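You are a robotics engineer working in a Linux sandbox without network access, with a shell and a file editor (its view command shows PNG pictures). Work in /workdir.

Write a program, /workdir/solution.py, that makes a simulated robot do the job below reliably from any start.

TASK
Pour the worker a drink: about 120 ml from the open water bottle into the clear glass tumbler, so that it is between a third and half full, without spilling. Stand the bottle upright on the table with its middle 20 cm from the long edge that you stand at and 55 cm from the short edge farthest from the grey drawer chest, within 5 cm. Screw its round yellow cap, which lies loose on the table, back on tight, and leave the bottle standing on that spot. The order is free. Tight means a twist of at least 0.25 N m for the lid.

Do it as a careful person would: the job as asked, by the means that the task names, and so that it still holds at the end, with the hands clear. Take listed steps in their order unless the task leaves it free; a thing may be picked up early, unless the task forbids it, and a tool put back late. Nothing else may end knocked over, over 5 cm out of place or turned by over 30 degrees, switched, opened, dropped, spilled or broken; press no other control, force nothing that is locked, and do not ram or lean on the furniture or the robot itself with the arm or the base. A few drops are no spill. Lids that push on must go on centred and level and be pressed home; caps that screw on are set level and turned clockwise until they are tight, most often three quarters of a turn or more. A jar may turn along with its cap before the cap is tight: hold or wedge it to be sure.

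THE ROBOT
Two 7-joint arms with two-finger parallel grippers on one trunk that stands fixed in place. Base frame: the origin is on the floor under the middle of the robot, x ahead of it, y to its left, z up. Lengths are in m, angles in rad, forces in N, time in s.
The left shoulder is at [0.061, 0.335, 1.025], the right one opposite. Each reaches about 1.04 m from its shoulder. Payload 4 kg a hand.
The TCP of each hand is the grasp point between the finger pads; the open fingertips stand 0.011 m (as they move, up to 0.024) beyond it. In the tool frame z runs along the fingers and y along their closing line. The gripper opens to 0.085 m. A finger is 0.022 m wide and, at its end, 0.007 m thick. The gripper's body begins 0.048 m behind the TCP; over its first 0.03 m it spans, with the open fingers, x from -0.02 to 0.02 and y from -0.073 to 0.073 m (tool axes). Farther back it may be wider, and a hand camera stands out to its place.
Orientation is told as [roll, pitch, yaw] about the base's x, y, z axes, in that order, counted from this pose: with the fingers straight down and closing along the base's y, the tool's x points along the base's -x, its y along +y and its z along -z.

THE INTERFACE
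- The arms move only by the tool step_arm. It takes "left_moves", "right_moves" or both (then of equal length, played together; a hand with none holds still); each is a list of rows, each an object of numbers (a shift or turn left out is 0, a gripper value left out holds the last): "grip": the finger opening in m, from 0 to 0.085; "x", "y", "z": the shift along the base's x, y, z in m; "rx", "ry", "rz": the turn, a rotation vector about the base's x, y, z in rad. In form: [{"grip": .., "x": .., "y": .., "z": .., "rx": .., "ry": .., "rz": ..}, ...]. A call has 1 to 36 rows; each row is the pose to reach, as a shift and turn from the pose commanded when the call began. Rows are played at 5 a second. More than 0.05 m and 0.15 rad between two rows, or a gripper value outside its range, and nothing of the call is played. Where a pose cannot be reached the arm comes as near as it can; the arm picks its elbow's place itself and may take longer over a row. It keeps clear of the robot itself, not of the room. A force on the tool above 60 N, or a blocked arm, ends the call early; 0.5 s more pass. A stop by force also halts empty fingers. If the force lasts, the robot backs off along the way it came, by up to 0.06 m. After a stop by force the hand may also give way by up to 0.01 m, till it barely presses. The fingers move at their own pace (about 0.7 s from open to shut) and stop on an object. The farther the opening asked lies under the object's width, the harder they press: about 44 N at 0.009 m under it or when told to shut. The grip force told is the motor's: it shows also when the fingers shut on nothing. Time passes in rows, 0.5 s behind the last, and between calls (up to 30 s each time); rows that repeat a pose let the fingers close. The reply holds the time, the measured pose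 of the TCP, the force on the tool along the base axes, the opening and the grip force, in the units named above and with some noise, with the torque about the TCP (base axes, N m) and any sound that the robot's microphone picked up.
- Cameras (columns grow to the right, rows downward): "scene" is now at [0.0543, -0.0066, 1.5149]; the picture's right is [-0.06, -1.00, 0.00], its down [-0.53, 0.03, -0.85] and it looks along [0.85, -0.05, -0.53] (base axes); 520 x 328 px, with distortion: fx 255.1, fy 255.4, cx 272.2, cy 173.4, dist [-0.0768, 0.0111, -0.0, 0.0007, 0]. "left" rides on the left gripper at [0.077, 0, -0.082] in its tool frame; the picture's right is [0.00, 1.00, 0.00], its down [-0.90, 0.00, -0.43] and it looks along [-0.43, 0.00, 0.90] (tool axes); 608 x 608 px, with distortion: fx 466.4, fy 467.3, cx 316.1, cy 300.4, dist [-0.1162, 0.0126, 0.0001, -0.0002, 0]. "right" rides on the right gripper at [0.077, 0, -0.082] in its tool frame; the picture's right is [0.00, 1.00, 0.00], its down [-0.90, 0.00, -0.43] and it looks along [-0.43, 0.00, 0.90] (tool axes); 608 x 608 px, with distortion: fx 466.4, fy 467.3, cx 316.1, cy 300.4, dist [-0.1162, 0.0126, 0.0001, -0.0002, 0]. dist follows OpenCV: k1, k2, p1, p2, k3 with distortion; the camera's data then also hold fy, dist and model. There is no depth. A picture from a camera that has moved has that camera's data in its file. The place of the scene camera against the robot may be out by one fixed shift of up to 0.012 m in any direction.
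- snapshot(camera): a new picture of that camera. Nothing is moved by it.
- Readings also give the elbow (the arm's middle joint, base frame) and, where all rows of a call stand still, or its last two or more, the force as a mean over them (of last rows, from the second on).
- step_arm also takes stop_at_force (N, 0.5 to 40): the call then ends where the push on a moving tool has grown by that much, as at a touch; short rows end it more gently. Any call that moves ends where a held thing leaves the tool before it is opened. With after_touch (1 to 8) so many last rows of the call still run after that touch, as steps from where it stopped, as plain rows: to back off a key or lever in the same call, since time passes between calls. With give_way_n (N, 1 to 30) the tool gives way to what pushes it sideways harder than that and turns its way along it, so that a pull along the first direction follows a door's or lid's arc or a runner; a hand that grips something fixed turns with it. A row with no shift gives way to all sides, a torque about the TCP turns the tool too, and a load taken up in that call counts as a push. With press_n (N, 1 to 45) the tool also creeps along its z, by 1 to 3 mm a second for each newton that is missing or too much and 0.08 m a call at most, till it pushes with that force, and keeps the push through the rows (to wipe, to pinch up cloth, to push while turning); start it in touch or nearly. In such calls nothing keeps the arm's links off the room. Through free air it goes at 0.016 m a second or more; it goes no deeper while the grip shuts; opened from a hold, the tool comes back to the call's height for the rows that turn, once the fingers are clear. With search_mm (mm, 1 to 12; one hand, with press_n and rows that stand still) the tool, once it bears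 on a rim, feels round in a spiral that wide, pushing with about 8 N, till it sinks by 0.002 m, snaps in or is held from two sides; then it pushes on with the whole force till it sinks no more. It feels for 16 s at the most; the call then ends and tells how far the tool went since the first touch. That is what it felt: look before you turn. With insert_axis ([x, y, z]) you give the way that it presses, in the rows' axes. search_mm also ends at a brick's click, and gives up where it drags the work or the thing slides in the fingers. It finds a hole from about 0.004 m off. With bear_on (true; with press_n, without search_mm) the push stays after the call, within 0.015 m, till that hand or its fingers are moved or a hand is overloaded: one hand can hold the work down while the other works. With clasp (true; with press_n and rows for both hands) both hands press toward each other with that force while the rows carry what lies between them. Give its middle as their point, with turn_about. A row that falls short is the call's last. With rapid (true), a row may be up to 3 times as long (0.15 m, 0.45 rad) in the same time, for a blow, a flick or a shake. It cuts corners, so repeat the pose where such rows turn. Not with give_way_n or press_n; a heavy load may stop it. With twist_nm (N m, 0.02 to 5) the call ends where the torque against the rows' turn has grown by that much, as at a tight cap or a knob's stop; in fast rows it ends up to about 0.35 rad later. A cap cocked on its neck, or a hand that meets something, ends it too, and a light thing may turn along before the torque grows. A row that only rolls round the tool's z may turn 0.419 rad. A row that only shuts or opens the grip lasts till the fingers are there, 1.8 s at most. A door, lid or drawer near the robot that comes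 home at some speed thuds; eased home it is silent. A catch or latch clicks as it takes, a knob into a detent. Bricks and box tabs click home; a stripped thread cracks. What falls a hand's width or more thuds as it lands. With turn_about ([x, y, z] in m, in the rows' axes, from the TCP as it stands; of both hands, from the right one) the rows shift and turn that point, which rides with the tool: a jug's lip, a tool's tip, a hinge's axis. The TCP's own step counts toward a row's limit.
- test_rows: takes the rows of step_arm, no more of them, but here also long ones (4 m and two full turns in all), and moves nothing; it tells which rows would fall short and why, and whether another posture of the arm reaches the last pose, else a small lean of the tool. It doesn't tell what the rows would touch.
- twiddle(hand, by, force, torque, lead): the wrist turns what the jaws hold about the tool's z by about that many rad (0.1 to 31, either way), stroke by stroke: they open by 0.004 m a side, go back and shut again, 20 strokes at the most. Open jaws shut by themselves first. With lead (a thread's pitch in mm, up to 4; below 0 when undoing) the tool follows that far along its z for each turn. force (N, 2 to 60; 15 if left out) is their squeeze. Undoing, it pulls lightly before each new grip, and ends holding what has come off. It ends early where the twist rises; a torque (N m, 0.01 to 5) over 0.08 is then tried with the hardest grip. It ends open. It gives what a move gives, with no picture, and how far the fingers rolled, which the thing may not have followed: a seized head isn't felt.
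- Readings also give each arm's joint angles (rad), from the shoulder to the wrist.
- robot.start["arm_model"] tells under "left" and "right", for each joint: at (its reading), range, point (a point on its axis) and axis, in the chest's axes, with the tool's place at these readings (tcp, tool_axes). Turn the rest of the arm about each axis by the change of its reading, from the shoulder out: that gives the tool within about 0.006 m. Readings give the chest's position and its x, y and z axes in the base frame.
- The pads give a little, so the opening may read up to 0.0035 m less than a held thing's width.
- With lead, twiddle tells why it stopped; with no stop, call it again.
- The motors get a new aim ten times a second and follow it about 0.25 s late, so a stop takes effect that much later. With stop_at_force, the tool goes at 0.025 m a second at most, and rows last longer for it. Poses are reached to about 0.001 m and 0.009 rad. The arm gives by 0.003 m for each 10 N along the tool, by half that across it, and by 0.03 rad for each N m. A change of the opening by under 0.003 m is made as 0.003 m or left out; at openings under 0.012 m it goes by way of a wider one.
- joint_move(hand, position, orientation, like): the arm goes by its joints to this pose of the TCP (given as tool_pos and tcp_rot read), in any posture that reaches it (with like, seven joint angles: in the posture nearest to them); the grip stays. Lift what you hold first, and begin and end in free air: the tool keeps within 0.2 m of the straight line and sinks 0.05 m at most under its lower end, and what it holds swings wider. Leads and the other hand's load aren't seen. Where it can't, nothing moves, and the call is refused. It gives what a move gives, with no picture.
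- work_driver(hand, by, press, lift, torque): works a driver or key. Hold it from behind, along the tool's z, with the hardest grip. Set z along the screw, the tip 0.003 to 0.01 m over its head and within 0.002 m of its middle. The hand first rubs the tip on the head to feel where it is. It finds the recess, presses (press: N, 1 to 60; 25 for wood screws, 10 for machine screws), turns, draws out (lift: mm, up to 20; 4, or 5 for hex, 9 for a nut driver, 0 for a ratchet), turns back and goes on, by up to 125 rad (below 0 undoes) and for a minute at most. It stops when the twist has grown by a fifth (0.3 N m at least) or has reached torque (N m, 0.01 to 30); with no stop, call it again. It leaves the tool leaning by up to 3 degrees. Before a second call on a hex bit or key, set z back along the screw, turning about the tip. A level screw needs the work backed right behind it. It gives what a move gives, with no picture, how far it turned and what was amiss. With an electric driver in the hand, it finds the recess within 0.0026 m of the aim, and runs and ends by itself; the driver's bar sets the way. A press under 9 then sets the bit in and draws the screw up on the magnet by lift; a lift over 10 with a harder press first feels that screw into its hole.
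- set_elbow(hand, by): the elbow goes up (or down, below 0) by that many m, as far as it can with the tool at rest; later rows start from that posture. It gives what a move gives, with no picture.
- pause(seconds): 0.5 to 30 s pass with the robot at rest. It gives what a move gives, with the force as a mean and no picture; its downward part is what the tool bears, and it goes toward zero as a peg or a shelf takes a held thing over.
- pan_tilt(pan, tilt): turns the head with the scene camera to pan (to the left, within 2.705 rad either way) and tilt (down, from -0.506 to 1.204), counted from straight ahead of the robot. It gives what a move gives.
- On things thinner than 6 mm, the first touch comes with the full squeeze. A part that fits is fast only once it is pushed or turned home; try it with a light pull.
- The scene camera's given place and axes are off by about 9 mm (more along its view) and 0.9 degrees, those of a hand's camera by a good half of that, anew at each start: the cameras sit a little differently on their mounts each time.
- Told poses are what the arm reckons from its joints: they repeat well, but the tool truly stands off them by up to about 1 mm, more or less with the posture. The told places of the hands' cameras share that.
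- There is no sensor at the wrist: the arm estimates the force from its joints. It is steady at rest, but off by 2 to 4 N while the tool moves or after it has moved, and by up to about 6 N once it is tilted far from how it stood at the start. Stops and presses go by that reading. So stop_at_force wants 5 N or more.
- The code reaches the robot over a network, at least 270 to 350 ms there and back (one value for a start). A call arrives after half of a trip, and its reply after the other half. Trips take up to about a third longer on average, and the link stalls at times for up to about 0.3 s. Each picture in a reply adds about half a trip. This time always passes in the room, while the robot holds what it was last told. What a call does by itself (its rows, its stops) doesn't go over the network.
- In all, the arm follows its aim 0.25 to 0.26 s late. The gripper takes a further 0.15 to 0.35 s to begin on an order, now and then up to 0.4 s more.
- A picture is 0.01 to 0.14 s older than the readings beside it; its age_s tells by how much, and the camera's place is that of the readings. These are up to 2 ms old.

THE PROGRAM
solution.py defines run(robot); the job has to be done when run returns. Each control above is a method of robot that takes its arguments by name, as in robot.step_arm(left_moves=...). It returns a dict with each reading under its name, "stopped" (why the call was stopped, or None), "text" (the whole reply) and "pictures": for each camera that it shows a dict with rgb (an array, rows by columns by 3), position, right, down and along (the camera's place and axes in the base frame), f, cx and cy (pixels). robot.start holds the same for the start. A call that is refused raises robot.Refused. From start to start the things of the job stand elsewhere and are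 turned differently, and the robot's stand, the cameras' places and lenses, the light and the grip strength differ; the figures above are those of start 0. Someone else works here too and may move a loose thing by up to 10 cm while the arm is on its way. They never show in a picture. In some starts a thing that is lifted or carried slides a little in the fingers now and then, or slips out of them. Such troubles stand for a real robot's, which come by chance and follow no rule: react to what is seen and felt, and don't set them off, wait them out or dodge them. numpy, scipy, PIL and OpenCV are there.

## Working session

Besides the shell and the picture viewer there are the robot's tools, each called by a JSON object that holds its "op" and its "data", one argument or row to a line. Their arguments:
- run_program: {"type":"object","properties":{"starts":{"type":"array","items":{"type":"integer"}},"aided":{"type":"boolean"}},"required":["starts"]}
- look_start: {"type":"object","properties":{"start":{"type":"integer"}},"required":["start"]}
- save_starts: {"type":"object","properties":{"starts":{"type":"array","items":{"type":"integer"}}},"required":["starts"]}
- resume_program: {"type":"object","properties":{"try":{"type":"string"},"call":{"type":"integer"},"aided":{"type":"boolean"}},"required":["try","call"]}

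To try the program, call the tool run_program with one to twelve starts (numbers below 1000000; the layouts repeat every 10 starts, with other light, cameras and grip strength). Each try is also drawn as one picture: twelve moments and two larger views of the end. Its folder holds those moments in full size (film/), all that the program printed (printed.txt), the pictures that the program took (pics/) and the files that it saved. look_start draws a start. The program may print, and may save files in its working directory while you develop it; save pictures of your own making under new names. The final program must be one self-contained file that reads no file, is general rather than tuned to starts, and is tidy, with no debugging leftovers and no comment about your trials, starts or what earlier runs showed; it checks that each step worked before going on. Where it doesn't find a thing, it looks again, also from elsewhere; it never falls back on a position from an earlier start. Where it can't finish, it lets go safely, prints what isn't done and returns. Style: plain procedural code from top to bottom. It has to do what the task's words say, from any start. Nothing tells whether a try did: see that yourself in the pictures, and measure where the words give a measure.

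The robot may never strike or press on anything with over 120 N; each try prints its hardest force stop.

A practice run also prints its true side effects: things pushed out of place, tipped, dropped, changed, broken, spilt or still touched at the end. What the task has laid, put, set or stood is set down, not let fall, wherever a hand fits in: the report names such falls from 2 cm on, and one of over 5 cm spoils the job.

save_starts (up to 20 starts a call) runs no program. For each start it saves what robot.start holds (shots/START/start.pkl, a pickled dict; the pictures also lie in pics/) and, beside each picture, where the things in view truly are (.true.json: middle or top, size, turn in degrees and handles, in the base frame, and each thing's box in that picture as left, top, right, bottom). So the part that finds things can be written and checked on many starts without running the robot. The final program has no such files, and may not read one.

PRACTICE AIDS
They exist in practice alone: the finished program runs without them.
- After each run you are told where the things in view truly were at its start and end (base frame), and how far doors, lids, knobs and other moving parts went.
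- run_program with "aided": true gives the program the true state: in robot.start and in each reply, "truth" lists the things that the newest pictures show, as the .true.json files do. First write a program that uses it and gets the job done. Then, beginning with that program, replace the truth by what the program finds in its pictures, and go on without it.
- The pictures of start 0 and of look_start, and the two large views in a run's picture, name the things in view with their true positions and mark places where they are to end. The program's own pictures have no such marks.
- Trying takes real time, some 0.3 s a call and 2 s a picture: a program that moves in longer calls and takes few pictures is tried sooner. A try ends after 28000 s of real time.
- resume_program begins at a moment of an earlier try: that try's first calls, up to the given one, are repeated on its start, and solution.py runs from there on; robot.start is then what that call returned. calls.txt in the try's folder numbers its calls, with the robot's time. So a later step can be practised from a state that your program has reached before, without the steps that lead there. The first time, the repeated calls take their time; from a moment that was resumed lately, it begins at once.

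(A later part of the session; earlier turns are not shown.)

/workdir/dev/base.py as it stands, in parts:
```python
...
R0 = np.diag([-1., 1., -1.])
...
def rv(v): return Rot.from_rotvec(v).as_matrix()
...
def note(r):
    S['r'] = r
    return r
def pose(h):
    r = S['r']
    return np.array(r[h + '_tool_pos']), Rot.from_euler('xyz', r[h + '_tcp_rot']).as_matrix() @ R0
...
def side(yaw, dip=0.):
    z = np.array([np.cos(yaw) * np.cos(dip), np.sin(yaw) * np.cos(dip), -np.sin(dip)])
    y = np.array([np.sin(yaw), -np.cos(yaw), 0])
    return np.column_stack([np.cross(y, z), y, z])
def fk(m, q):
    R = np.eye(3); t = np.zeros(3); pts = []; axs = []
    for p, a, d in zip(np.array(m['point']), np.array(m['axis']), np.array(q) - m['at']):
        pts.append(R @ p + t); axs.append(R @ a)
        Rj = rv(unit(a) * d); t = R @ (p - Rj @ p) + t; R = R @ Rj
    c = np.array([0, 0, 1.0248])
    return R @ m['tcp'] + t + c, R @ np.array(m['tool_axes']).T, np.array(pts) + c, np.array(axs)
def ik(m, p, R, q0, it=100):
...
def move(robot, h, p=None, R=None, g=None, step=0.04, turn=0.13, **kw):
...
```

```bash
cd /workdir; ls runs/003_start0 runs/003_start0/*/; cut -c1-330 runs/003_start0/printed.txt; cat runs/003_start0/calls.txt | cut -c1-200
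```

```text
runs/003_start0:
calls.txt
film
film.png
pics
printed.txt
solution.py

runs/003_start0/film/:
00_0s.png
01_5s.png
02_5s.png
03_12s.png
04_12s.png
05_20s.png
06_20s.png
07_29s.png
08_29s.png
09_31s.png
10_31s.png
11_31s.png

runs/003_start0/pics/:
000_left.json
000_left.png
000_right.json
000_right.png
000_scene.json
000_scene.png
010_left.json
010_left.png
012_left.json
012_left.png
016_right.json
016_right.png
017_scene.json
017_scene.png
[{'name': 'water bottle', 'centre': [0.803, -0.036, 0.856], 'size': [0.064, 0.064, 0.213], 'yaw': 128.0, 'tilt': 0, 'foot_top_z': [0.75, 0.963]}, {'name': 'tumbler', 'centre': [0.714, -0.185, 0.796], 'size': [0.08, 0.078, 0.092], 'yaw': -122.0, 'tilt': 0, 'foot_top_z': [0.75, 0.842]}, {'name': 'table marking spot', 'top': [0.85,
['Refused', 'start']
move left t 1.7 [0.5002 0.3004 1.0999] err [ 0.0002  0.0004 -0.0001] [ 0.003 -0.002 -0.   ] None [] [-0.183, 0.333, -0.363, 1.306, 0.113, 1.525, 2.976] F [-1.7, -0.9, -0.1] [-0.18, -0.21, -0.04] 0.0851 0.0
time: 1.7
left_tool_pos: [0.5002, 0.3004, 1.0999]
left_tcp_rot: [-0.003, 0.002, 0.0]
left_wrist_force: [-1.7, -0.9, -0.1]
left_wrist_torque: [-0.18, -0.21, -0.04]
left_opening: 0.0851
left_grip_force: 0.0
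left_joint angles: [-0.183, 0.333, -0.363, 1.306, 0.113, 1.525, 2.976]
left_elbow: [0.1921, 0.36, 1.4229]
right_tool_pos: [0.3399, -0.161, 1.1787]
right_tcp_rot: [0.0, 0.0, 0.0]
right_wrist_force: [-0.9, -0.6, -0.5]
right_wrist_torque: [0.07, -0.13, -0.01]
right_opening: 0.0851
right_grip_force: 0.0
right_joint angles: [0.553, 0.037, 0.016, 1.398, 0.0, 1.707, 2.604]
right_elbow: [0.0758, -0.327, 1.4449]
left joints allow a turn about the tool's z of: [0.175, -6.283]
chest position: [0.0001, -0.0, 1.0248]
chest axes: [[1.0, 0.0, 0.0], [0.0, 1.0, 0.0], [0.0, 0.0, 1.0]]
head pan, tilt: [-0.059, 0.56]
dict_keys(['stopped', 'text', 'time', 'left_tool_pos', 'left_tcp_rot', 'left_wrist_force', 'left_wrist_torque', 'left_opening', 'left_grip_force', 'left_joint angles', 'left_elbow', 'right_tool_pos', 'right_tcp_rot', 'right_wrist_force', 'right_wrist_torque', 'right_opening', 'right_grip_force', 'right_joint angles', 'right_elbo
move left t 5.3 [0.5001 0.2994 1.0999] err [ 0.0001 -0.0006 -0.0001] [-0.007  -0.007  -0.0032] None [] [0.005, 0.316, -0.096, 1.307, 0.035, 1.527, 1.47] F [0.2, -1.0, 0.5] [0.2, 0.04, -0.02] 0.0851 0.1
move left t 8.8 [0.5001 0.3003 1.1002] err [0.0001 0.0003 0.0002] [-0.002   0.002   0.0004] None [] [0.175, 0.304, 0.157, 1.321, -0.045, 1.517, -0.021] F [-0.3, -0.4, 1.1] [-0.16, 0.08, 0.18] 0.0851 0.0
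move right t 12.3 [ 0.5    -0.3003  1.1001] err [ 0.     -0.0003  0.0001] [-0.001   0.      0.0002] None [] [0.286, 0.307, 0.323, 1.326, -0.098, 1.522, 1.599] F [-0.4, -0.6, -1.4] [0.22, 0.04, -0.05] 0.0851 0.0
move right t 15.9 [ 0.5001 -0.2994  1.0999] err [ 0.0001  0.0006 -0.0001] [-0.004   0.002   0.0056] None [] [0.504, 0.333, 0.651, 1.335, -0.202, 1.538, 0.122] F [0.7, -0.1, -0.8] [0.14, 0.08, -0.02] 0.0851 0.1
move left t 20.1 [0.618  0.0413 0.9562] err [-0.0008 -0.0006  0.0002] [-0.0045  0.0036 -0.0034] None [] [0.88, 0.998, 0.442, 2.272, -0.216, -1.571, -0.37] F [-2.1, 0.8, -2.0] [-0.28, -0.09, 0.08] 0.0851 0.0
move left t 22.3 [0.6653 0.0231 0.8555] err [ 0.0005  0.0007 -0.0005] [ 0.0045  0.0036 -0.0046] None [] [0.815, 1.265, 0.377, 2.007, -0.283, -1.578, -0.377] F [-0.8, 1.4, -2.7] [-0.14, -0.32, -0.2] 0.0851 0.1
taken dict_keys(['stopped', 'text', 'taken', 'truth', 'pictures']) [{'name': 'water bottle', 'centre': [0.803, -0.036, 0.856], 'size': [0.064, 0.064, 0.213], 'yaw': 128.0, 'tilt': 0, 'foot_top_z': [0.75, 0.963]}, {'name': 'tumbler', 'centre': [0.714, -0.185, 0.796], 'size': [0.08, 0.078, 0.092], 'yaw': -122.0, 'tilt': 0, 'foot_t
move right t 28.7 [ 0.5838 -0.2575  0.9462] err [ 0.0014 -0.0006  0.0002] [ 0.0028 -0.0062  0.0024] None [] [0.042, 1.059, 0.436, 2.447, -2.419, 2.047, 3.058] F [-2.2, -4.3, -4.7] [0.1, -0.48, -0.1] 0.0851 0.0
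move right t 29.7 [ 0.5837 -0.257   0.9463] err [-0.025  -0.0145  0.1103] [ 0.0012 -0.0067  0.0004] None [] [0.042, 1.059, 0.436, 2.447, -2.417, 2.047, 3.058] F [-2.3, -4.4, -4.6] [0.09, -0.47, -0.1] 0.0851 0.0
1 1.7 s step_arm
2 5.3 s step_arm
3 8.8 s step_arm
4 12.3 s step_arm
5 15.9 s step_arm
6 20.1 s step_arm
7 20.5 s snapshot
8 22.3 s step_arm
9 22.7 s snapshot
10 28.7 s step_arm
11 29.7 s step_arm
12 30.2 s snapshot
13 30.9 s snapshot
```

View /workdir/runs/003_start0/film.png

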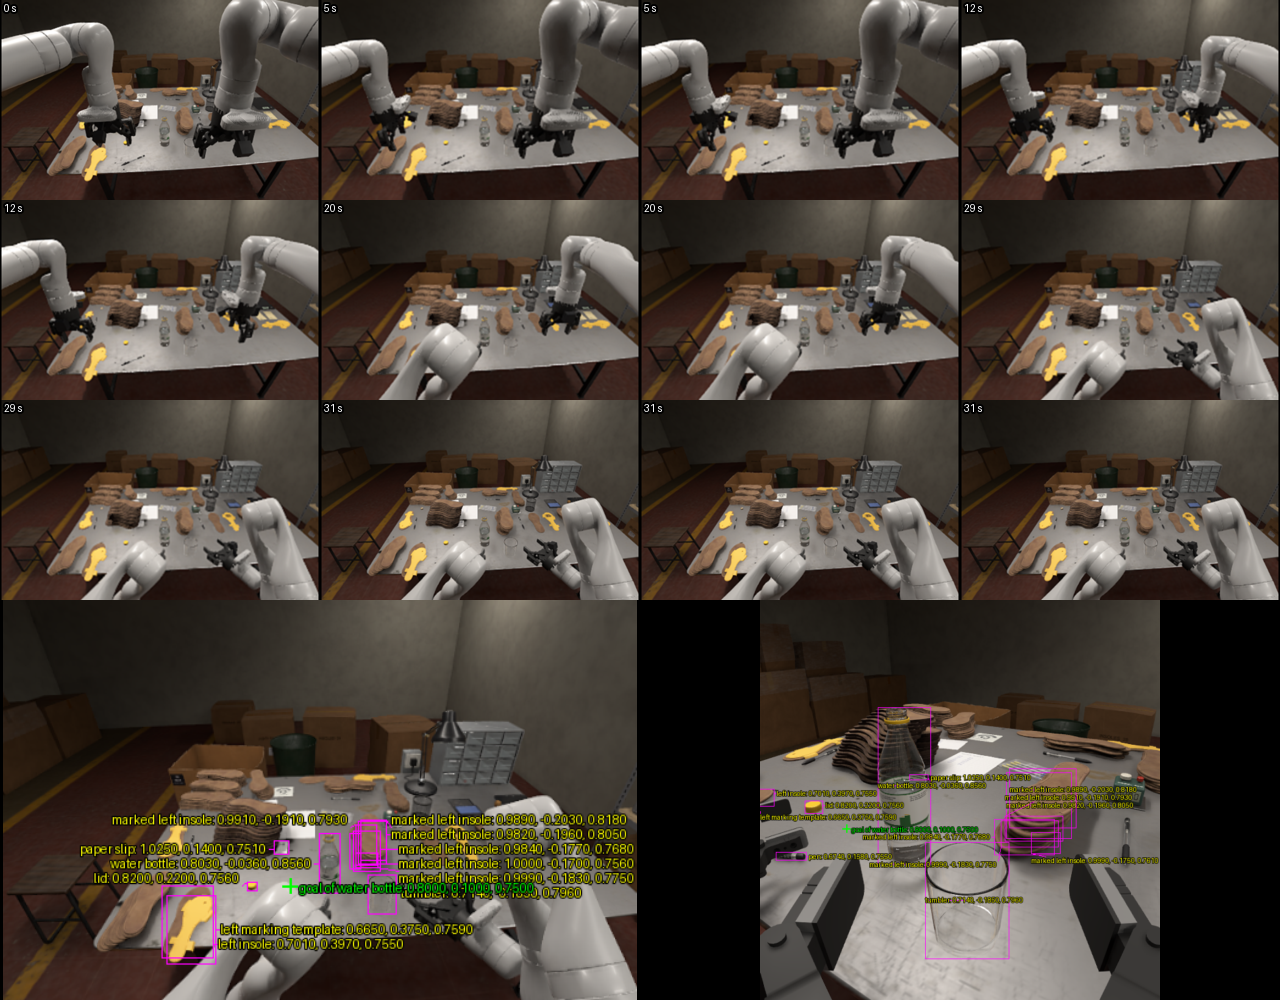

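```bash
cd /workdir; python3 -c "
import cv2,numpy as np
d='runs/003_start0/pics/'
cv2.imwrite('pics/m.png',np.hstack([cv2.imread(d+n) for n in ['010_left.png','012_left.png','016_right.png']]))
"
```

```text
(no output)
```

View /workdir/pics/m.png

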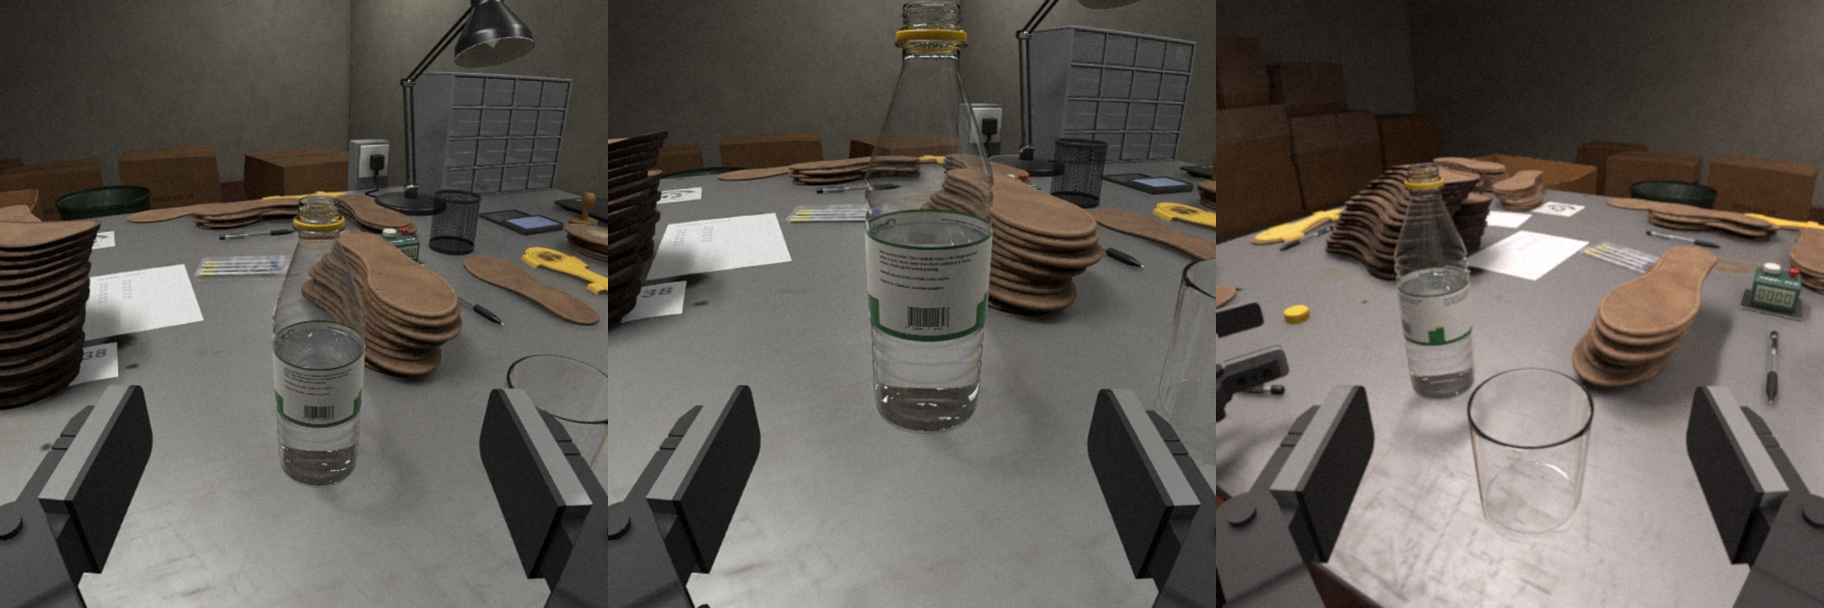

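```bash
cd /workdir; python3 -c "
import cv2,numpy as np
d='runs/003_start0/pics/'
a=cv2.resize(cv2.imread(d+'010_left.png')[180:500,240:400],None,fx=3,fy=3,interpolation=cv2.INTER_CUBIC)
b=cv2.resize(cv2.imread(d+'012_left.png')[0:440,230:410],None,fx=960/440,fy=960/440,interpolation=cv2.INTER_CUBIC)
c=cv2.resize(cv2.imread(d+'016_right.png')[310:550,230:400],None,fx=4,fy=4,interpolation=cv2.INTER_CUBIC)
cv2.imwrite('pics/m.png',np.hstack([a,b[:960],c]))
"
```

```text
(no output)
```

View /workdir/pics/m.png

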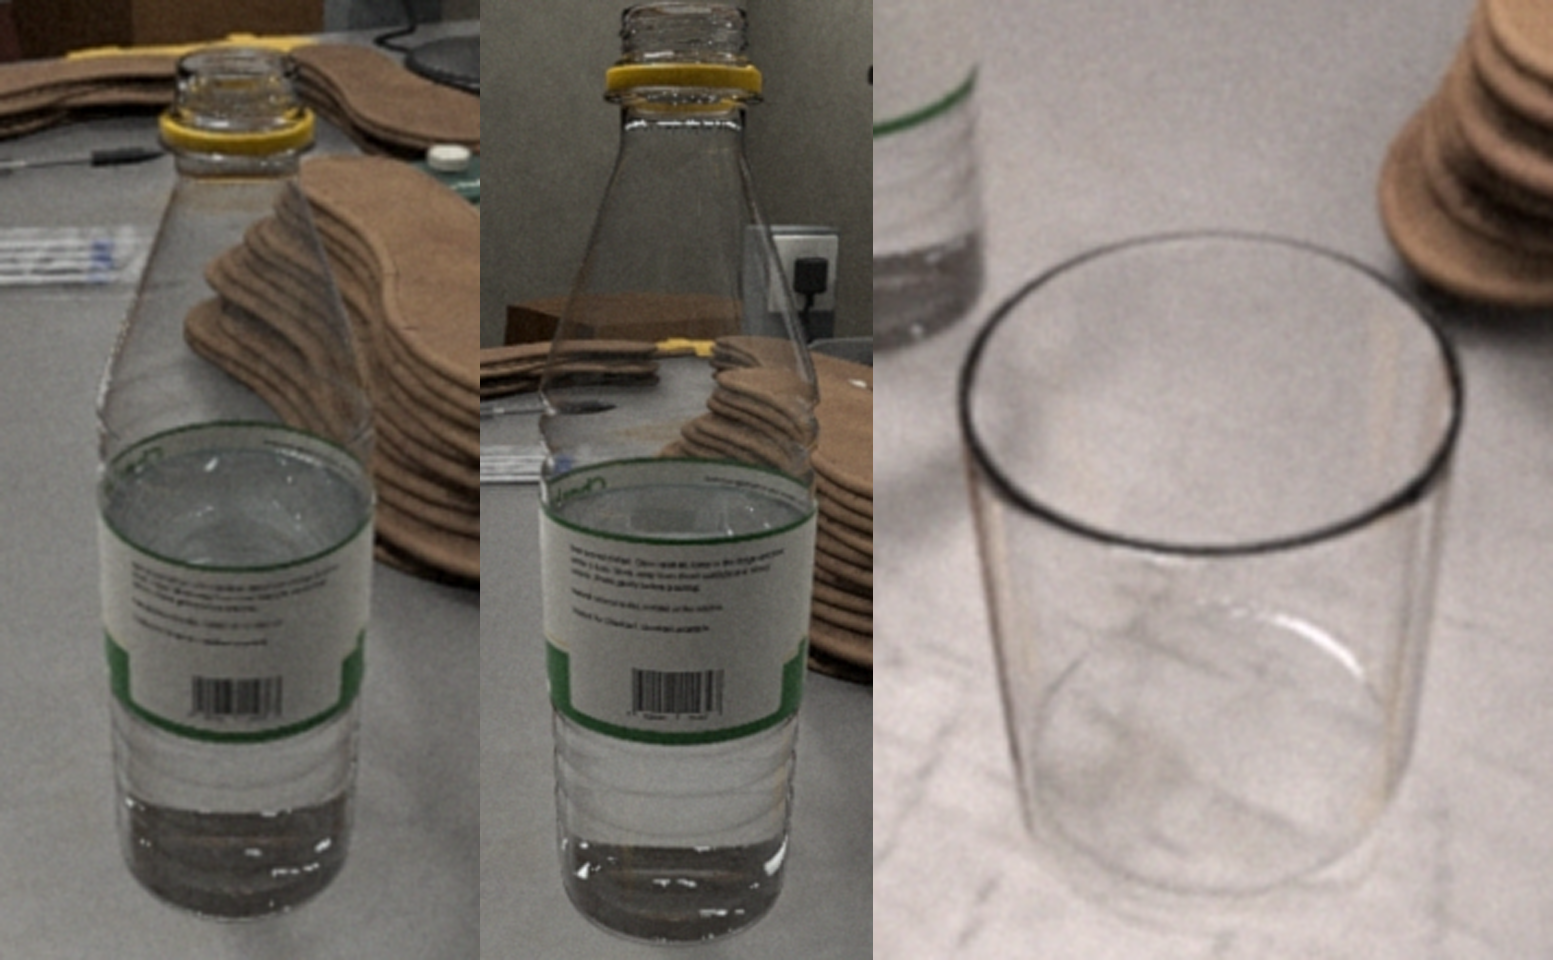

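```bash
cd /workdir; cat >> dev/base.py <<'EOF'
CAM_P = np.array([0.077, 0, -0.082])
def under(yaw, dip):
    return side(yaw, dip) @ np.diag([-1., -1., 1.])
def truth(r, name):
    return np.array([t for t in r['truth'] if t['name'] == name][0]['centre'])
def view(target, yaw, elev, dist, look=None):
    R = under(yaw, (elev if look is None else look) + 0.444)
    c = target - dist * side(yaw, elev)[:, 2]
    return c - R @ CAM_P, R
EOF
python3 - <<'EOF'
exec(open('dev/base.py').read())
s=pickle.load(open('shots/0/start.pkl','rb'))
m=s['arm_model']['right']
for g in [[.714,-.185,.79],[.613,-.33,.79],[.615,-.17,.79]]:
  for yaw in [0,.3,.6,.9]:
    for el in [0.,.25,.5]:
        q=m['at']; p0,Ra=fk(m,q)[:2]
        p,R=view(np.array(g),yaw,el,.22)
        dr=Rot.from_matrix(R@Ra.T).as_rotvec()
        for k in np.linspace(0,1,12):
            q,e=ik(m,p0+(p-p0)*k,rv(dr*k)@Ra,q)
        print(g,yaw,el,p,q,round(e,3))
EOF
```

```text
[0.714, -0.185, 0.79] 0 0.0 [ 0.6011 -0.185   0.8243] [ 0.5216  0.9522  0.0239  2.329   2.6691  1.2408 -0.0894] 0.0
[0.714, -0.185, 0.79] 0 0.25 [ 0.6131 -0.185   0.8512] [ 1.1601  0.9946  1.1204  2.2214  0.5813 -0.6371  1.8053] 0.0
[0.714, -0.185, 0.79] 0 0.5 [ 0.6314 -0.185   0.8742] [0.5974 0.5892 0.348  1.9384 0.3748 0.0521 2.4101] 0.0
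[0.714, -0.185, 0.79] 0.3 0.0 [ 0.6062 -0.2184  0.8243] [ 0.4181  1.0071  0.4207  2.3971  0.2529 -1.4082  2.8229] 0.0
[0.714, -0.185, 0.79] 0.3 0.25 [ 0.6176 -0.2148  0.8512] [ 0.1707  0.6676  0.0534  2.2413  0.2523 -0.6551  3.0243] 0.0
[0.714, -0.185, 0.79] 0.3 0.5 [ 0.6351 -0.2094  0.8742] [ 0.0505  0.5721 -0.1566  1.9539  0.2616 -0.0006  3.0243] 0.0
[0.714, -0.185, 0.79] 0.6 0.0 [ 0.6208 -0.2487  0.8243] [-0.0777  0.9505  0.2059  2.2086  0.8426 -1.2542  3.0243] 0.0
[0.714, -0.185, 0.79] 0.6 0.25 [ 0.6307 -0.242   0.8512] [-0.3754  0.7443 -0.3506  2.0872  0.8468 -0.4711  3.0243] 0.0
[0.714, -0.185, 0.79] 0.6 0.5 [ 0.6458 -0.2316  0.8742] [-0.5164  0.7672 -0.786   1.841   0.8093  0.2179  3.0243] 0.0
[0.714, -0.185, 0.79] 0.9 0.0 [ 0.6438 -0.2734  0.8243] [ 2.1635 -1.2431  2.2641  1.8879  1.9085 -0.3291  2.7416] 0.0
[0.714, -0.185, 0.79] 0.9 0.25 [ 0.6513 -0.264   0.8512] [-0.9363  1.7133 -1.777   1.7951  1.6078  0.9275  3.0243] 0.059
[0.714, -0.185, 0.79] 0.9 0.5 [ 0.6627 -0.2497  0.8742] [-0.7236  1.6227 -1.9266  1.6316  1.6011  1.302   3.0243] 0.037
[0.613, -0.33, 0.79] 0 0.0 [ 0.5001 -0.33    0.8243] [ 0.2666  1.2311  0.3362  2.5007  3.0243  1.9833 -0.3688] 0.146
[0.613, -0.33, 0.79] 0 0.25 [ 0.5121 -0.33    0.8512] [ 0.6551  0.8214  0.9672  2.5007  0.5321 -1.1459  2.4362] 0.086
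[0.613, -0.33, 0.79] 0 0.5 [ 0.5304 -0.33    0.8742] [ 0.0402  0.3959  0.0567  2.333   0.1166 -0.2151  3.0243] 0.0
[0.613, -0.33, 0.79] 0.3 0.0 [ 0.5052 -0.3634  0.8243] [ 2.5094 -0.9645  3.0243  2.5007  0.9549 -1.3954  3.0243] 0.168
[0.613, -0.33, 0.79] 0.3 0.25 [ 0.5166 -0.3598  0.8512] [ 2.598  -0.6263  3.0243  2.5007  0.8073 -0.8447  3.0243] 0.053
[0.613, -0.33, 0.79] 0.3 0.5 [ 0.5341 -0.3544  0.8742] [-0.6655  0.4933 -0.5365  2.2508  0.6532 -0.1126  3.0243] 0.0
[0.613, -0.33, 0.79] 0.6 0.0 [ 0.5198 -0.3937  0.8243] [ 2.2384 -0.9445  3.0243  2.2645  1.4254 -1.0685  3.0243] 0.061
[0.613, -0.33, 0.79] 0.6 0.25 [ 0.5297 -0.387   0.8512] [ 1.9423 -0.8279  2.398   2.2595  1.3986 -0.3221  3.0243] 0.0
[0.613, -0.33, 0.79] 0.6 0.5 [ 0.5448 -0.3766  0.8742] [ 1.8779 -0.9635  1.8317  2.1181  1.2052  0.4478  3.0243] 0.0
[0.613, -0.33, 0.79] 0.9 0.0 [ 0.5428 -0.4184  0.8243] [ 1.7413 -2.1691  0.9633  1.949   1.4847  1.3447  3.0243] 0.197
[0.613, -0.33, 0.79] 0.9 0.25 [ 0.5503 -0.409   0.8512] [ 1.9802 -2.1192  0.7762  1.9363  1.581   1.6262  3.0243] 0.141
[0.613, -0.33, 0.79] 0.9 0.5 [ 0.5617 -0.3947  0.8742] [ 2.1172 -1.8847  0.8298  1.8712  1.5819  1.7382  3.0243] 0.086
[0.615, -0.17, 0.79] 0 0.0 [ 0.5021 -0.17    0.8243] [ 0.591   1.0515 -0.2377  2.5007  2.4145  1.5895 -0.137 ] 0.02
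[0.615, -0.17, 0.79] 0 0.25 [ 0.5141 -0.17    0.8512] [ 0.6299  0.6373 -0.0054  2.4443  2.4734  0.8308  0.0518] 0.0
[0.615, -0.17, 0.79] 0 0.5 [ 0.5324 -0.17    0.8742] [ 1.0399  0.5325  0.7332  2.218   0.8168 -0.0971  1.8231] 0.0
[0.615, -0.17, 0.79] 0.3 0.0 [ 0.5072 -0.2034  0.8243] [ 0.2983  1.1137  0.06    2.5007  3.0243  1.8102 -0.0436] 0.121
[0.615, -0.17, 0.79] 0.3 0.25 [ 0.5186 -0.1998  0.8512] [ 0.638   0.6812  0.5362  2.5007  0.3396 -0.9691  2.7453] 0.034
[0.615, -0.17, 0.79] 0.3 0.5 [ 0.5361 -0.1944  0.8742] [ 0.265   0.4299  0.0061  2.2566  0.1506 -0.1731  3.0243] 0.0
[0.615, -0.17, 0.79] 0.6 0.0 [ 0.5218 -0.2337  0.8243] [ 2.8179 -0.9441  3.0243  2.5007  0.9233 -1.3287  3.0243] 0.153
[0.615, -0.17, 0.79] 0.6 0.25 [ 0.5317 -0.227   0.8512] [ 2.8847 -0.6383  3.0243  2.4215  0.8325 -0.7861  3.0243] 0.032
[0.615, -0.17, 0.79] 0.6 0.5 [ 0.5468 -0.2166  0.8742] [-0.4058  0.5452 -0.5872  2.1677  0.6796 -0.0493  3.0243] 0.0
[0.615, -0.17, 0.79] 0.9 0.0 [ 0.5448 -0.2584  0.8243] [ 2.5579 -0.9472  3.0243  2.1873  1.4316 -1.0476  3.0243] 0.036
[0.615, -0.17, 0.79] 0.9 0.25 [ 0.5523 -0.249   0.8512] [ 2.1284 -0.9963  2.1354  2.1783  1.4331 -0.0528  3.0238] 0.0
[0.615, -0.17, 0.79] 0.9 0.5 [ 0.5637 -0.2347  0.8742] [-0.8903  1.0898 -1.3812  1.9759  1.2522  0.6039  3.0243] 0.0
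```

```bash
cd /workdir; cat > dev/e2.py <<'EOF'
def snap(robot, c, tag):
    r = robot.snapshot(camera=c)
    p = r['pictures'][c]
    p['tool'] = pose(c) if c != 'scene' else None
    p['truth'] = [t for t in r.get('truth', []) if t['name'] in ('water bottle', 'tumbler', 'lid')]
    pickle.dump(p, open(f'{tag}.pkl', 'wb'))
    print('snap', tag, [(t['name'], t['centre'], t['tilt']) for t in p['truth']])
    return r
def weigh(robot, tag):
    r = note(robot.pause(seconds=2)); print('weigh', tag, r['left_wrist_force'], r['left_wrist_torque'], r['left_opening'], r['left_grip_force'], [k for k in r if 'sound' in k])
def run(robot):
    note(robot.start)
    b = truth(robot.start, 'water bottle'); g = truth(robot.start, 'tumbler')
    move(robot, 'left', [0.5, 0.3, 1.1], rv([0, 0, np.pi / 2]) @ R0)
    move(robot, 'left', [0.5, 0.3, 1.1], side(0, np.pi / 2))
    views = [(0.2, 0.8, .22), (0.2, 0.5, .22), (0.2, 0.05, .22), (0.2, 0.3, .22)]
    for i, v in enumerate(views):
        move(robot, 'right', *view(g, *v)); snap(robot, 'right', f'empty{i}')
    yaw = -0.4
    R = side(yaw); d = R[:, 2]
    gp = np.array([b[0], b[1], 0.75 + 0.085])
    move(robot, 'left', gp - 0.15 * d + [0, 0, 0.1], R)
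    move(robot, 'left', gp - 0.12 * d, R)
    snap(robot, 'left', 'pre')
    move(robot, 'left', gp, R, step=0.02)
    weigh(robot, 'open')
    for w in [0.07, 0.066, 0.063, 0.060]:
        note(robot.step_arm(left_moves=[{'grip': w}])); weigh(robot, w)
    snap(robot, 'left', 'held')
    move(robot, 'left', gp + [0, 0, 0.03], R, step=0.01)
    weigh(robot, 'lifted')
    snap(robot, 'left', 'lifted')
    right = R[:, 1]
    lip_t = np.array([0.213 - 0.085, 0.011, 0])
    target = np.array([g[0], g[1], 0.842 + 0.025]) - 0.015 * right
    def at(th):
        Rt = rv(d * th) @ R
        up = max(0, (1.0 - th)) * 0.13
        back = max(0, (1.0 - th)) * 0.08
        return target + [0, 0, up] - back * right - Rt @ lip_t, Rt
    for th in [0, 0.3, 0.6, 0.8, 1.0]:
        move(robot, 'left', *at(th), step=0.015, turn=0.06)
    weigh(robot, 'tilted')
    for k, deg in enumerate(range(62, 90, 3)):
        move(robot, 'left', *at(np.radians(deg)), turn=0.015)
        weigh(robot, deg)
        r = snap(robot, 'right', f'pour{deg}')
        if k % 3 == 0: snap(robot, 'left', f'lpour{deg}')
    for th in [1.0, 0.8, 0.6, 0.3, 0]:
        move(robot, 'left', *at(th), step=0.015, turn=0.06)
    move(robot, 'left', gp + [0, 0, 0.03], R, step=0.01)
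    weigh(robot, 'after')
    move(robot, 'left', gp, R, step=0.01)
    note(robot.step_arm(left_moves=[{'grip': 0.085}]))
    move(robot, 'left', gp - 0.12 * d, R, step=0.02)
    snap(robot, 'left', 'post')
    for i, v in list(enumerate(views))[::-1]:
        move(robot, 'right', *view(g, *v)); snap(robot, 'right', f'full{i}')
EOF
cat dev/base.py dev/e2.py > solution.py
```

```text
(no output)
```

{"op": "run_program", "data": {
  "starts": [0],
  "aided": true
}}

```text
start 0: the program ran to its end; ended at 153 s after 86 calls; force stops 0; side effects: none; picture: runs/004_start0/film.png
truly, at the start (base frame, m): water bottle middle [0.803, -0.036, 0.856], turned 128.0 degrees; tumbler middle [0.714, -0.185, 0.796], turned -122.0 degrees; table marking spot top [0.85, 0.23, 0.75], turned -90.0 degrees
truly, at the end (base frame, m): water bottle middle [0.789, -0.03, 0.856], turned 143.0 degrees; tumbler middle [0.714, -0.185, 0.796], turned -121.0 degrees; table marking spot top [0.85, 0.23, 0.75], turned -90.0 degrees; marked left insole middle [0.982, -0.196, 0.805], turned -179.0 degrees; marked left insole middle [0.989, -0.203, 0.818], turned 177.0 degrees; marked left insole middle [0.995, -0.206, 0.824], turned 176.0 degrees; marked left insole middle [0.995, -0.201, 0.812], turned 177.0 degrees; marked left insole middle [0.991, -0.191, 0.793], turned -179.0 degrees; marked left insole middle [0.984, -0.177, 0.768], turned -178.0 degrees; marked left insole middle [0.996, -0.193, 0.799], turned -180.0 degrees; marked left insole middle [1.0, -0.187, 0.787], turned -177.0 degrees; marked left insole middle [0.999, -0.183, 0.775], turned -179.0 degrees; marked left insole middle [1.005, -0.181, 0.781], turned -177.0 degrees; marked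 left insole middle [0.999, -0.175, 0.761], turned -173.0 degrees; marked left insole middle [1.0, -0.17, 0.756], turned -176.0 degrees; paper slip middle [1.025, 0.14, 0.751], its own corners [[0.988, 0.165, 0.75], [0.988, 0.115, 0.75], [1.062, 0.115, 0.75], [1.062, 0.165, 0.75]], 100% lying open
e [] [0.841, 1.34, 0.384, 1.534, -0.349, -1.173, 0.038] F [-2.2, 1.3, -1.9] [-0.15, 0.05, -0.09] 0.0607 1.9
move left t 131.6 [ 0.7552 -0.0877  0.8695] err [-0.0001 -0.0003  0.0005] [-0.0002  0.0001  0.0014] None [] [0.792, 1.246, 0.274, 1.562, -0.318, -1.166, -0.145] F [-1.6, -0.4, -5.1] [-0.29, -0.34, 0.08] 0.0607 1.0
move left t 134.1 [ 0.8027 -0.0354  0.8641] err [-0.0003  0.0006 -0.0009] [-0.0001  0.0002  0.0014] None [] [0.672, 1.272, 0.305, 1.506, -0.185, -1.148, -0.222] F [-1.5, -0.8, -1.6] [-0.22, -0.31, 0.2] 0.0607 0.7
weigh after [-1.2, -0.2, -2.6] [-0.19, -0.34, 0.17] 0.0603 0.7 []
move left t 138.6 [ 0.8042 -0.0368  0.8383] err [ 0.0012 -0.0008  0.0033] [0.0018 0.0033 0.0044] None [] [0.665, 1.335, 0.298, 1.463, -0.199, -1.173, -0.216] F [1.0, 1.1, 1.6] [-0.14, -0.7, 0.04] 0.0607 1.5
move left t 142.6 [0.6922 0.0109 0.8356] err [-0.0003  0.0002  0.0006] [-0.0004 -0.0017  0.0026] None [] [0.724, 1.285, 0.281, 1.888, -0.23, -1.524, -0.267] F [-0.7, -0.1, -2.4] [-0.04, -0.14, 0.14] 0.0851 0.1
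snap post [('water bottle', [0.789, -0.03, 0.856], 0), ('tumbler', [0.714, -0.185, 0.796], 0), ('lid', [0.82, 0.22, 0.756], 0)]
move right t 144.3 [ 0.6181 -0.2045  0.8618] err [-0.0002 -0.0001 -0.0003] [-0.0024  0.0018 -0.0042] None [] [0.698, 0.695, 0.66, 2.217, 0.545, -0.609, 2.4] F [-0.7, -1.1, -3.7] [-0.11, -0.37, -0.05] 0.0851 0.0
snap full3 [('water bottle', [0.789, -0.03, 0.856], 0), ('tumbler', [0.714, -0.185, 0.796], 0), ('lid', [0.82, 0.22, 0.756], 0)]
move right t 146.5 [ 0.6053 -0.2069  0.8369] err [0.0001 0.0002 0.001 ] [-0.001  -0.002   0.0054] None [] [0.731, 0.984, 0.67, 2.4, 0.166, -1.213, 2.546] F [-1.3, -2.3, -3.8] [-0.02, -0.5, -0.11] 0.0851 0.1
snap full2 [('water bottle', [0.789, -0.03, 0.856], 0), ('tumbler', [0.714, -0.185, 0.796], 0), ('lid', [0.82, 0.22, 0.756], 0)]
move right t 149.7 [ 0.6337 -0.2023  0.88  ] err [ 0.0007 -0.0009 -0.0002] [-0.0006  0.0031 -0.002 ] None [] [0.23, 0.548, 0.01, 1.96, 1.094, 0.007, 2.028] F [-2.6, -3.6, -3.1] [0.32, -0.62, -0.07] 0.0851 0.0
snap full1 [('water bottle', [0.789, -0.03, 0.856], 0), ('tumbler', [0.714, -0.185, 0.796], 0), ('lid', [0.82, 0.22, 0.756], 0)]
move right t 152.3 [ 0.6602 -0.1939  0.9009] err [-0.0008  0.0018  0.    ] [-0.003  -0.0045 -0.0053] None [] [-0.19, 0.768, -0.738, 1.473, 0.733, 0.829, 2.587] F [0.1, -1.2, -1.6] [0.17, -0.08, 0.03] 0.0851 0.1
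snap full0 [('water bottle', [0.789, -0.03, 0.856], 0), ('tumbler', [0.714, -0.185, 0.796], 0), ('lid', [0.82, 0.22, 0.756], 0)]
```

```bash
cd /workdir; ls runs/004_start0 | head -60 | tr '\n' ' '; grep -v '^move' runs/004_start0/printed.txt | cut -c1-130 | head -50; python3 -c "
import cv2,numpy as np,pickle
d='runs/004_start0/'
L=lambda n: pickle.load(open(d+n+'.pkl','rb'))['rgb'][...,::-1]
ims=[L(f'pour{k}')[30:480,100:500] for k in range(62,90,3)]
cv2.imwrite('pics/m.png',np.vstack([np.hstack(ims[:5]),np.hstack(ims[5:])]))
"
```

```text
calls.txt empty0.pkl empty1.pkl empty2.pkl empty3.pkl film film.png full0.pkl full1.pkl full2.pkl full3.pkl held.pkl lifted.pkl lpour62.pkl lpour71.pkl lpour80.pkl lpour89.pkl pics post.pkl pour62.pkl pour65.pkl pour68.pkl pour71.pkl pour74.pkl pour77.pkl pour80.pkl pour83.pkl pour86.pkl pour89.pkl pre.pkl printed.txt solution.py snap empty0 [('water bottle', [0.803, -0.036, 0.856], 0), ('tumbler', [0.714, -0.185, 0.796], 0)]
snap empty1 [('water bottle', [0.803, -0.036, 0.856], 0), ('tumbler', [0.714, -0.185, 0.796], 0)]
snap empty2 [('water bottle', [0.803, -0.036, 0.856], 0), ('tumbler', [0.714, -0.185, 0.796], 0)]
snap empty3 [('water bottle', [0.803, -0.036, 0.856], 0), ('tumbler', [0.714, -0.185, 0.796], 0)]
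snap pre [('water bottle', [0.803, -0.036, 0.856], 0), ('tumbler', [0.714, -0.185, 0.796], 0), ('lid', [0.82, 0.22, 0.756], 0)]
weigh open [0.2, 1.0, -2.0] [-0.12, -0.11, -0.11] 0.0851 0.1 []
weigh 0.07 [0.3, 1.0, -2.0] [-0.11, -0.1, -0.12] 0.0703 0.0 []
weigh 0.066 [0.3, 1.1, -1.9] [-0.11, -0.1, -0.13] 0.0662 0.0 []
weigh 0.063 [-0.2, 0.2, -1.5] [-0.16, 0.04, -0.11] 0.0636 0.4 []
weigh 0.06 [-0.2, 0.8, -1.8] [-0.13, 0.04, -0.11] 0.0611 3.8 []
snap held [('water bottle', [0.803, -0.036, 0.856], 0), ('tumbler', [0.714, -0.185, 0.796], 0)]
weigh lifted [-0.9, 1.7, -5.9] [-0.2, -0.19, -0.21] 0.0611 2.4 []
snap lifted [('water bottle', [0.803, -0.036, 0.884], 0), ('tumbler', [0.714, -0.185, 0.796], 0)]
weigh tilted [-5.5, -1.7, 1.5] [-0.5, 0.47, 0.19] 0.0611 2.3 []
weigh 62 [-5.0, -2.0, 2.7] [-0.43, 0.49, 0.23] 0.0611 2.8 []
snap pour62 [('water bottle', [0.742, -0.09, 0.835], 60), ('tumbler', [0.714, -0.185, 0.796], 0)]
snap lpour62 [('water bottle', [0.742, -0.09, 0.835], 60), ('tumbler', [0.714, -0.185, 0.796], 0)]
weigh 65 [-0.3, 1.5, -6.6] [-0.14, -0.35, -0.14] 0.0611 2.5 []
snap pour65 [('water bottle', [0.744, -0.081, 0.834], 64), ('tumbler', [0.714, -0.185, 0.796], 0)]
weigh 68 [-0.2, 0.8, -4.8] [-0.17, -0.13, -0.09] 0.0611 2.5 []
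snap pour68 [('water bottle', [0.744, -0.086, 0.844], 66), ('tumbler', [0.714, -0.185, 0.796], 0)]
weigh 71 [-1.7, 0.6, -5.5] [-0.24, -0.3, 0.02] 0.0611 3.0 []
snap pour71 [('water bottle', [0.744, -0.085, 0.849], 70), ('tumbler', [0.714, -0.185, 0.796], 0)]
snap lpour71 [('water bottle', [0.744, -0.085, 0.849], 70), ('tumbler', [0.714, -0.185, 0.796], 0)]
weigh 74 [-1.7, 1.5, -6.0] [-0.16, -0.24, -0.15] 0.0607 2.4 []
snap pour74 [('water bottle', [0.743, -0.085, 0.853], 73), ('tumbler', [0.714, -0.185, 0.796], 0)]
weigh 77 [-1.9, -0.4, -6.3] [-0.17, -0.3, 0.03] 0.0607 2.1 []
snap pour77 [('water bottle', [0.744, -0.084, 0.858], 77), ('tumbler', [0.714, -0.185, 0.796], 0)]
weigh 80 [-0.8, 0.8, -4.8] [0.01, -0.04, -0.1] 0.0607 1.8 []
snap pour80 [('water bottle', [0.744, -0.084, 0.862], 80), ('tumbler', [0.714, -0.185, 0.796], 0)]
snap lpour80 [('water bottle', [0.744, -0.084, 0.862], 80), ('tumbler', [0.714, -0.185, 0.796], 0)]
weigh 83 [-1.6, -0.3, -5.3] [-0.18, -0.19, 0.06] 0.0607 1.7 []
snap pour83 [('water bottle', [0.744, -0.084, 0.867], 83), ('tumbler', [0.714, -0.185, 0.796], 0)]
weigh 86 [0.2, 0.8, -5.4] [0.05, -0.36, -0.15] 0.0607 1.5 []
snap pour86 [('water bottle', [0.744, -0.084, 0.871], 86), ('tumbler', [0.714, -0.185, 0.796], 0)]
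weigh 89 [0.3, 0.7, -5.9] [-0.14, -0.35, -0.12] 0.0607 1.2 []
snap pour89 [('water bottle', [0.744, -0.084, 0.876], 89), ('tumbler', [0.714, -0.185, 0.796], 0)]
snap lpour89 [('water bottle', [0.744, -0.084, 0.876], 89), ('tumbler', [0.714, -0.185, 0.796], 0)]
weigh after [-1.2, -0.2, -2.6] [-0.19, -0.34, 0.17] 0.0603 0.7 []
snap post [('water bottle', [0.789, -0.03, 0.856], 0), ('tumbler', [0.714, -0.185, 0.796], 0), ('lid', [0.82, 0.22, 0.756], 0)]
snap full3 [('water bottle', [0.789, -0.03, 0.856], 0), ('tumbler', [0.714, -0.185, 0.796], 0), ('lid', [0.82, 0.22, 0.756], 0)]
snap full2 [('water bottle', [0.789, -0.03, 0.856], 0), ('tumbler', [0.714, -0.185, 0.796], 0), ('lid', [0.82, 0.22, 0.756], 0)]
snap full1 [('water bottle', [0.789, -0.03, 0.856], 0), ('tumbler', [0.714, -0.185, 0.796], 0), ('lid', [0.82, 0.22, 0.756], 0)]
snap full0 [('water bottle', [0.789, -0.03, 0.856], 0), ('tumbler', [0.714, -0.185, 0.796], 0), ('lid', [0.82, 0.22, 0.756], 0)]
```

View /workdir/pics/m.png

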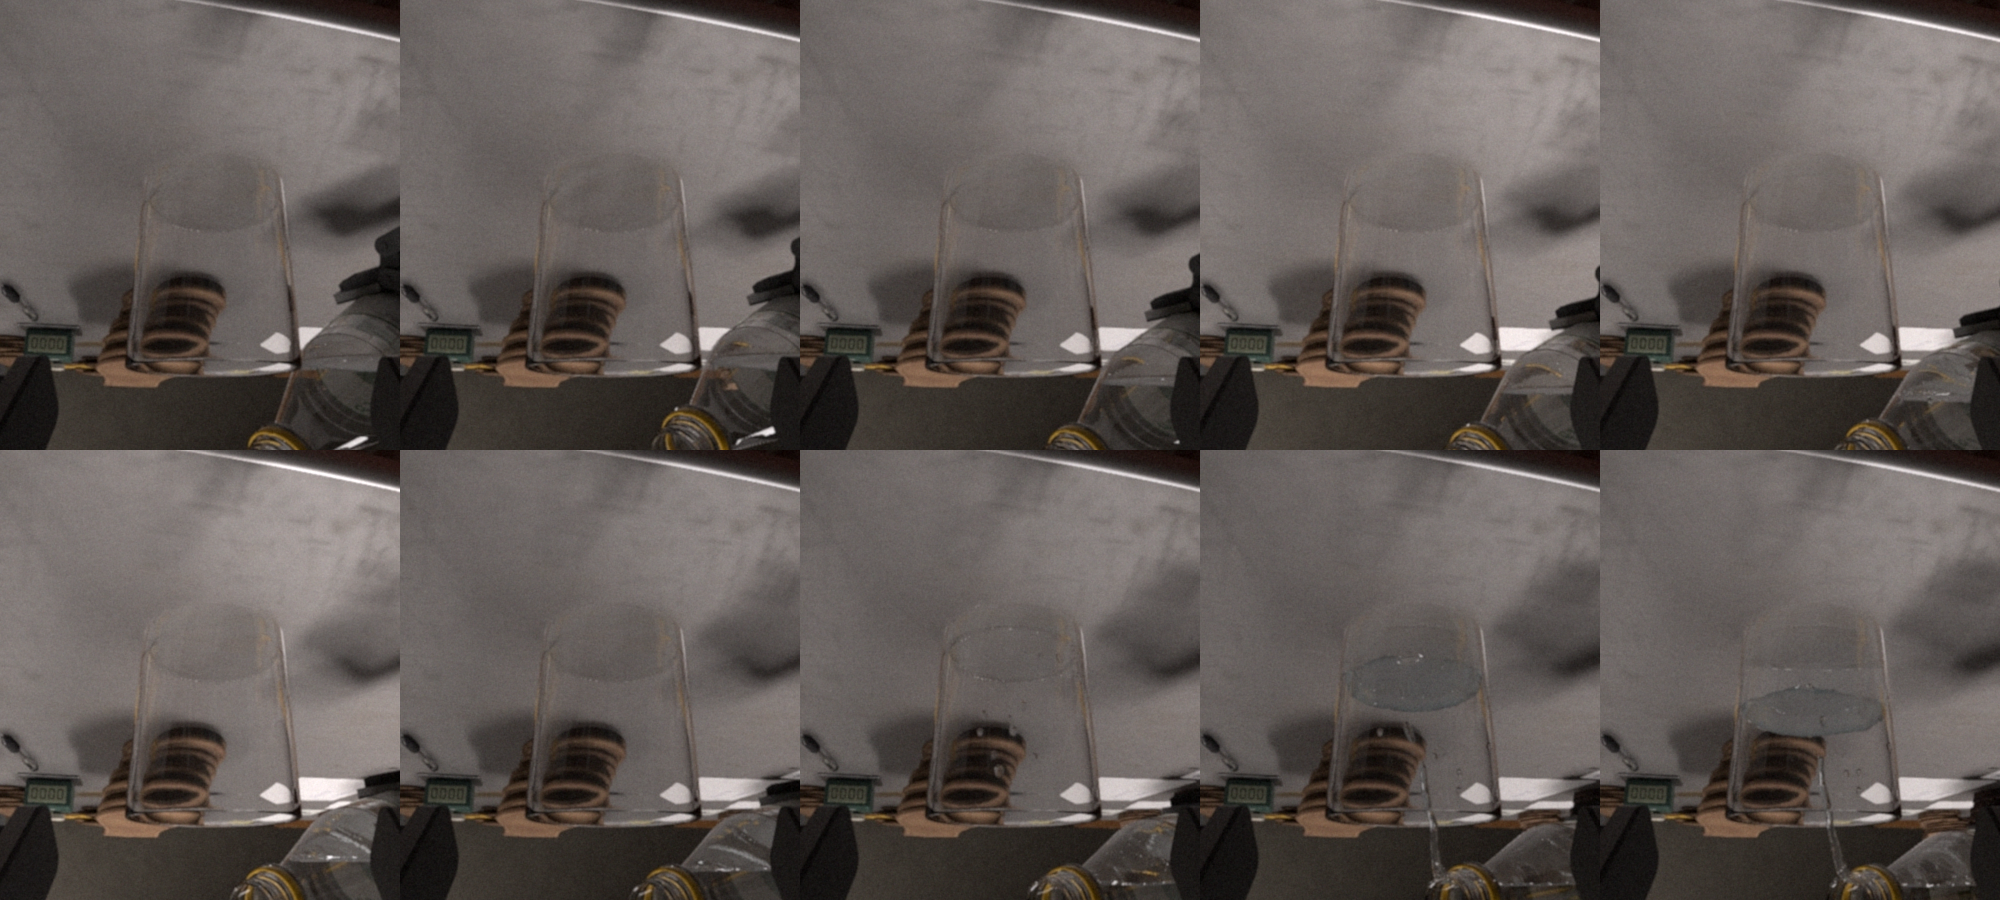

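```bash
cd /workdir; python3 -c "
import cv2,numpy as np,pickle
d='runs/004_start0/'
L=lambda n: pickle.load(open(d+n+'.pkl','rb'))['rgb'][...,::-1]
f=lambda n: cv2.resize(L(n)[130:460,180:450][::-1,::-1],None,fx=1.6,fy=1.6,interpolation=cv2.INTER_CUBIC)
cv2.imwrite('pics/m.png',np.vstack([np.hstack([f(f'{a}{i}') for i in (0,1,3,2)]) for a in ('empty','full')]))
cv2.imwrite('pics/m2.png',cv2.resize(np.hstack([L(n) for n in ('pre','lifted','lpour62','lpour89')]),None,fx=.75,fy=.75,interpolation=cv2.INTER_AREA))
"
```

```text
(no output)
```

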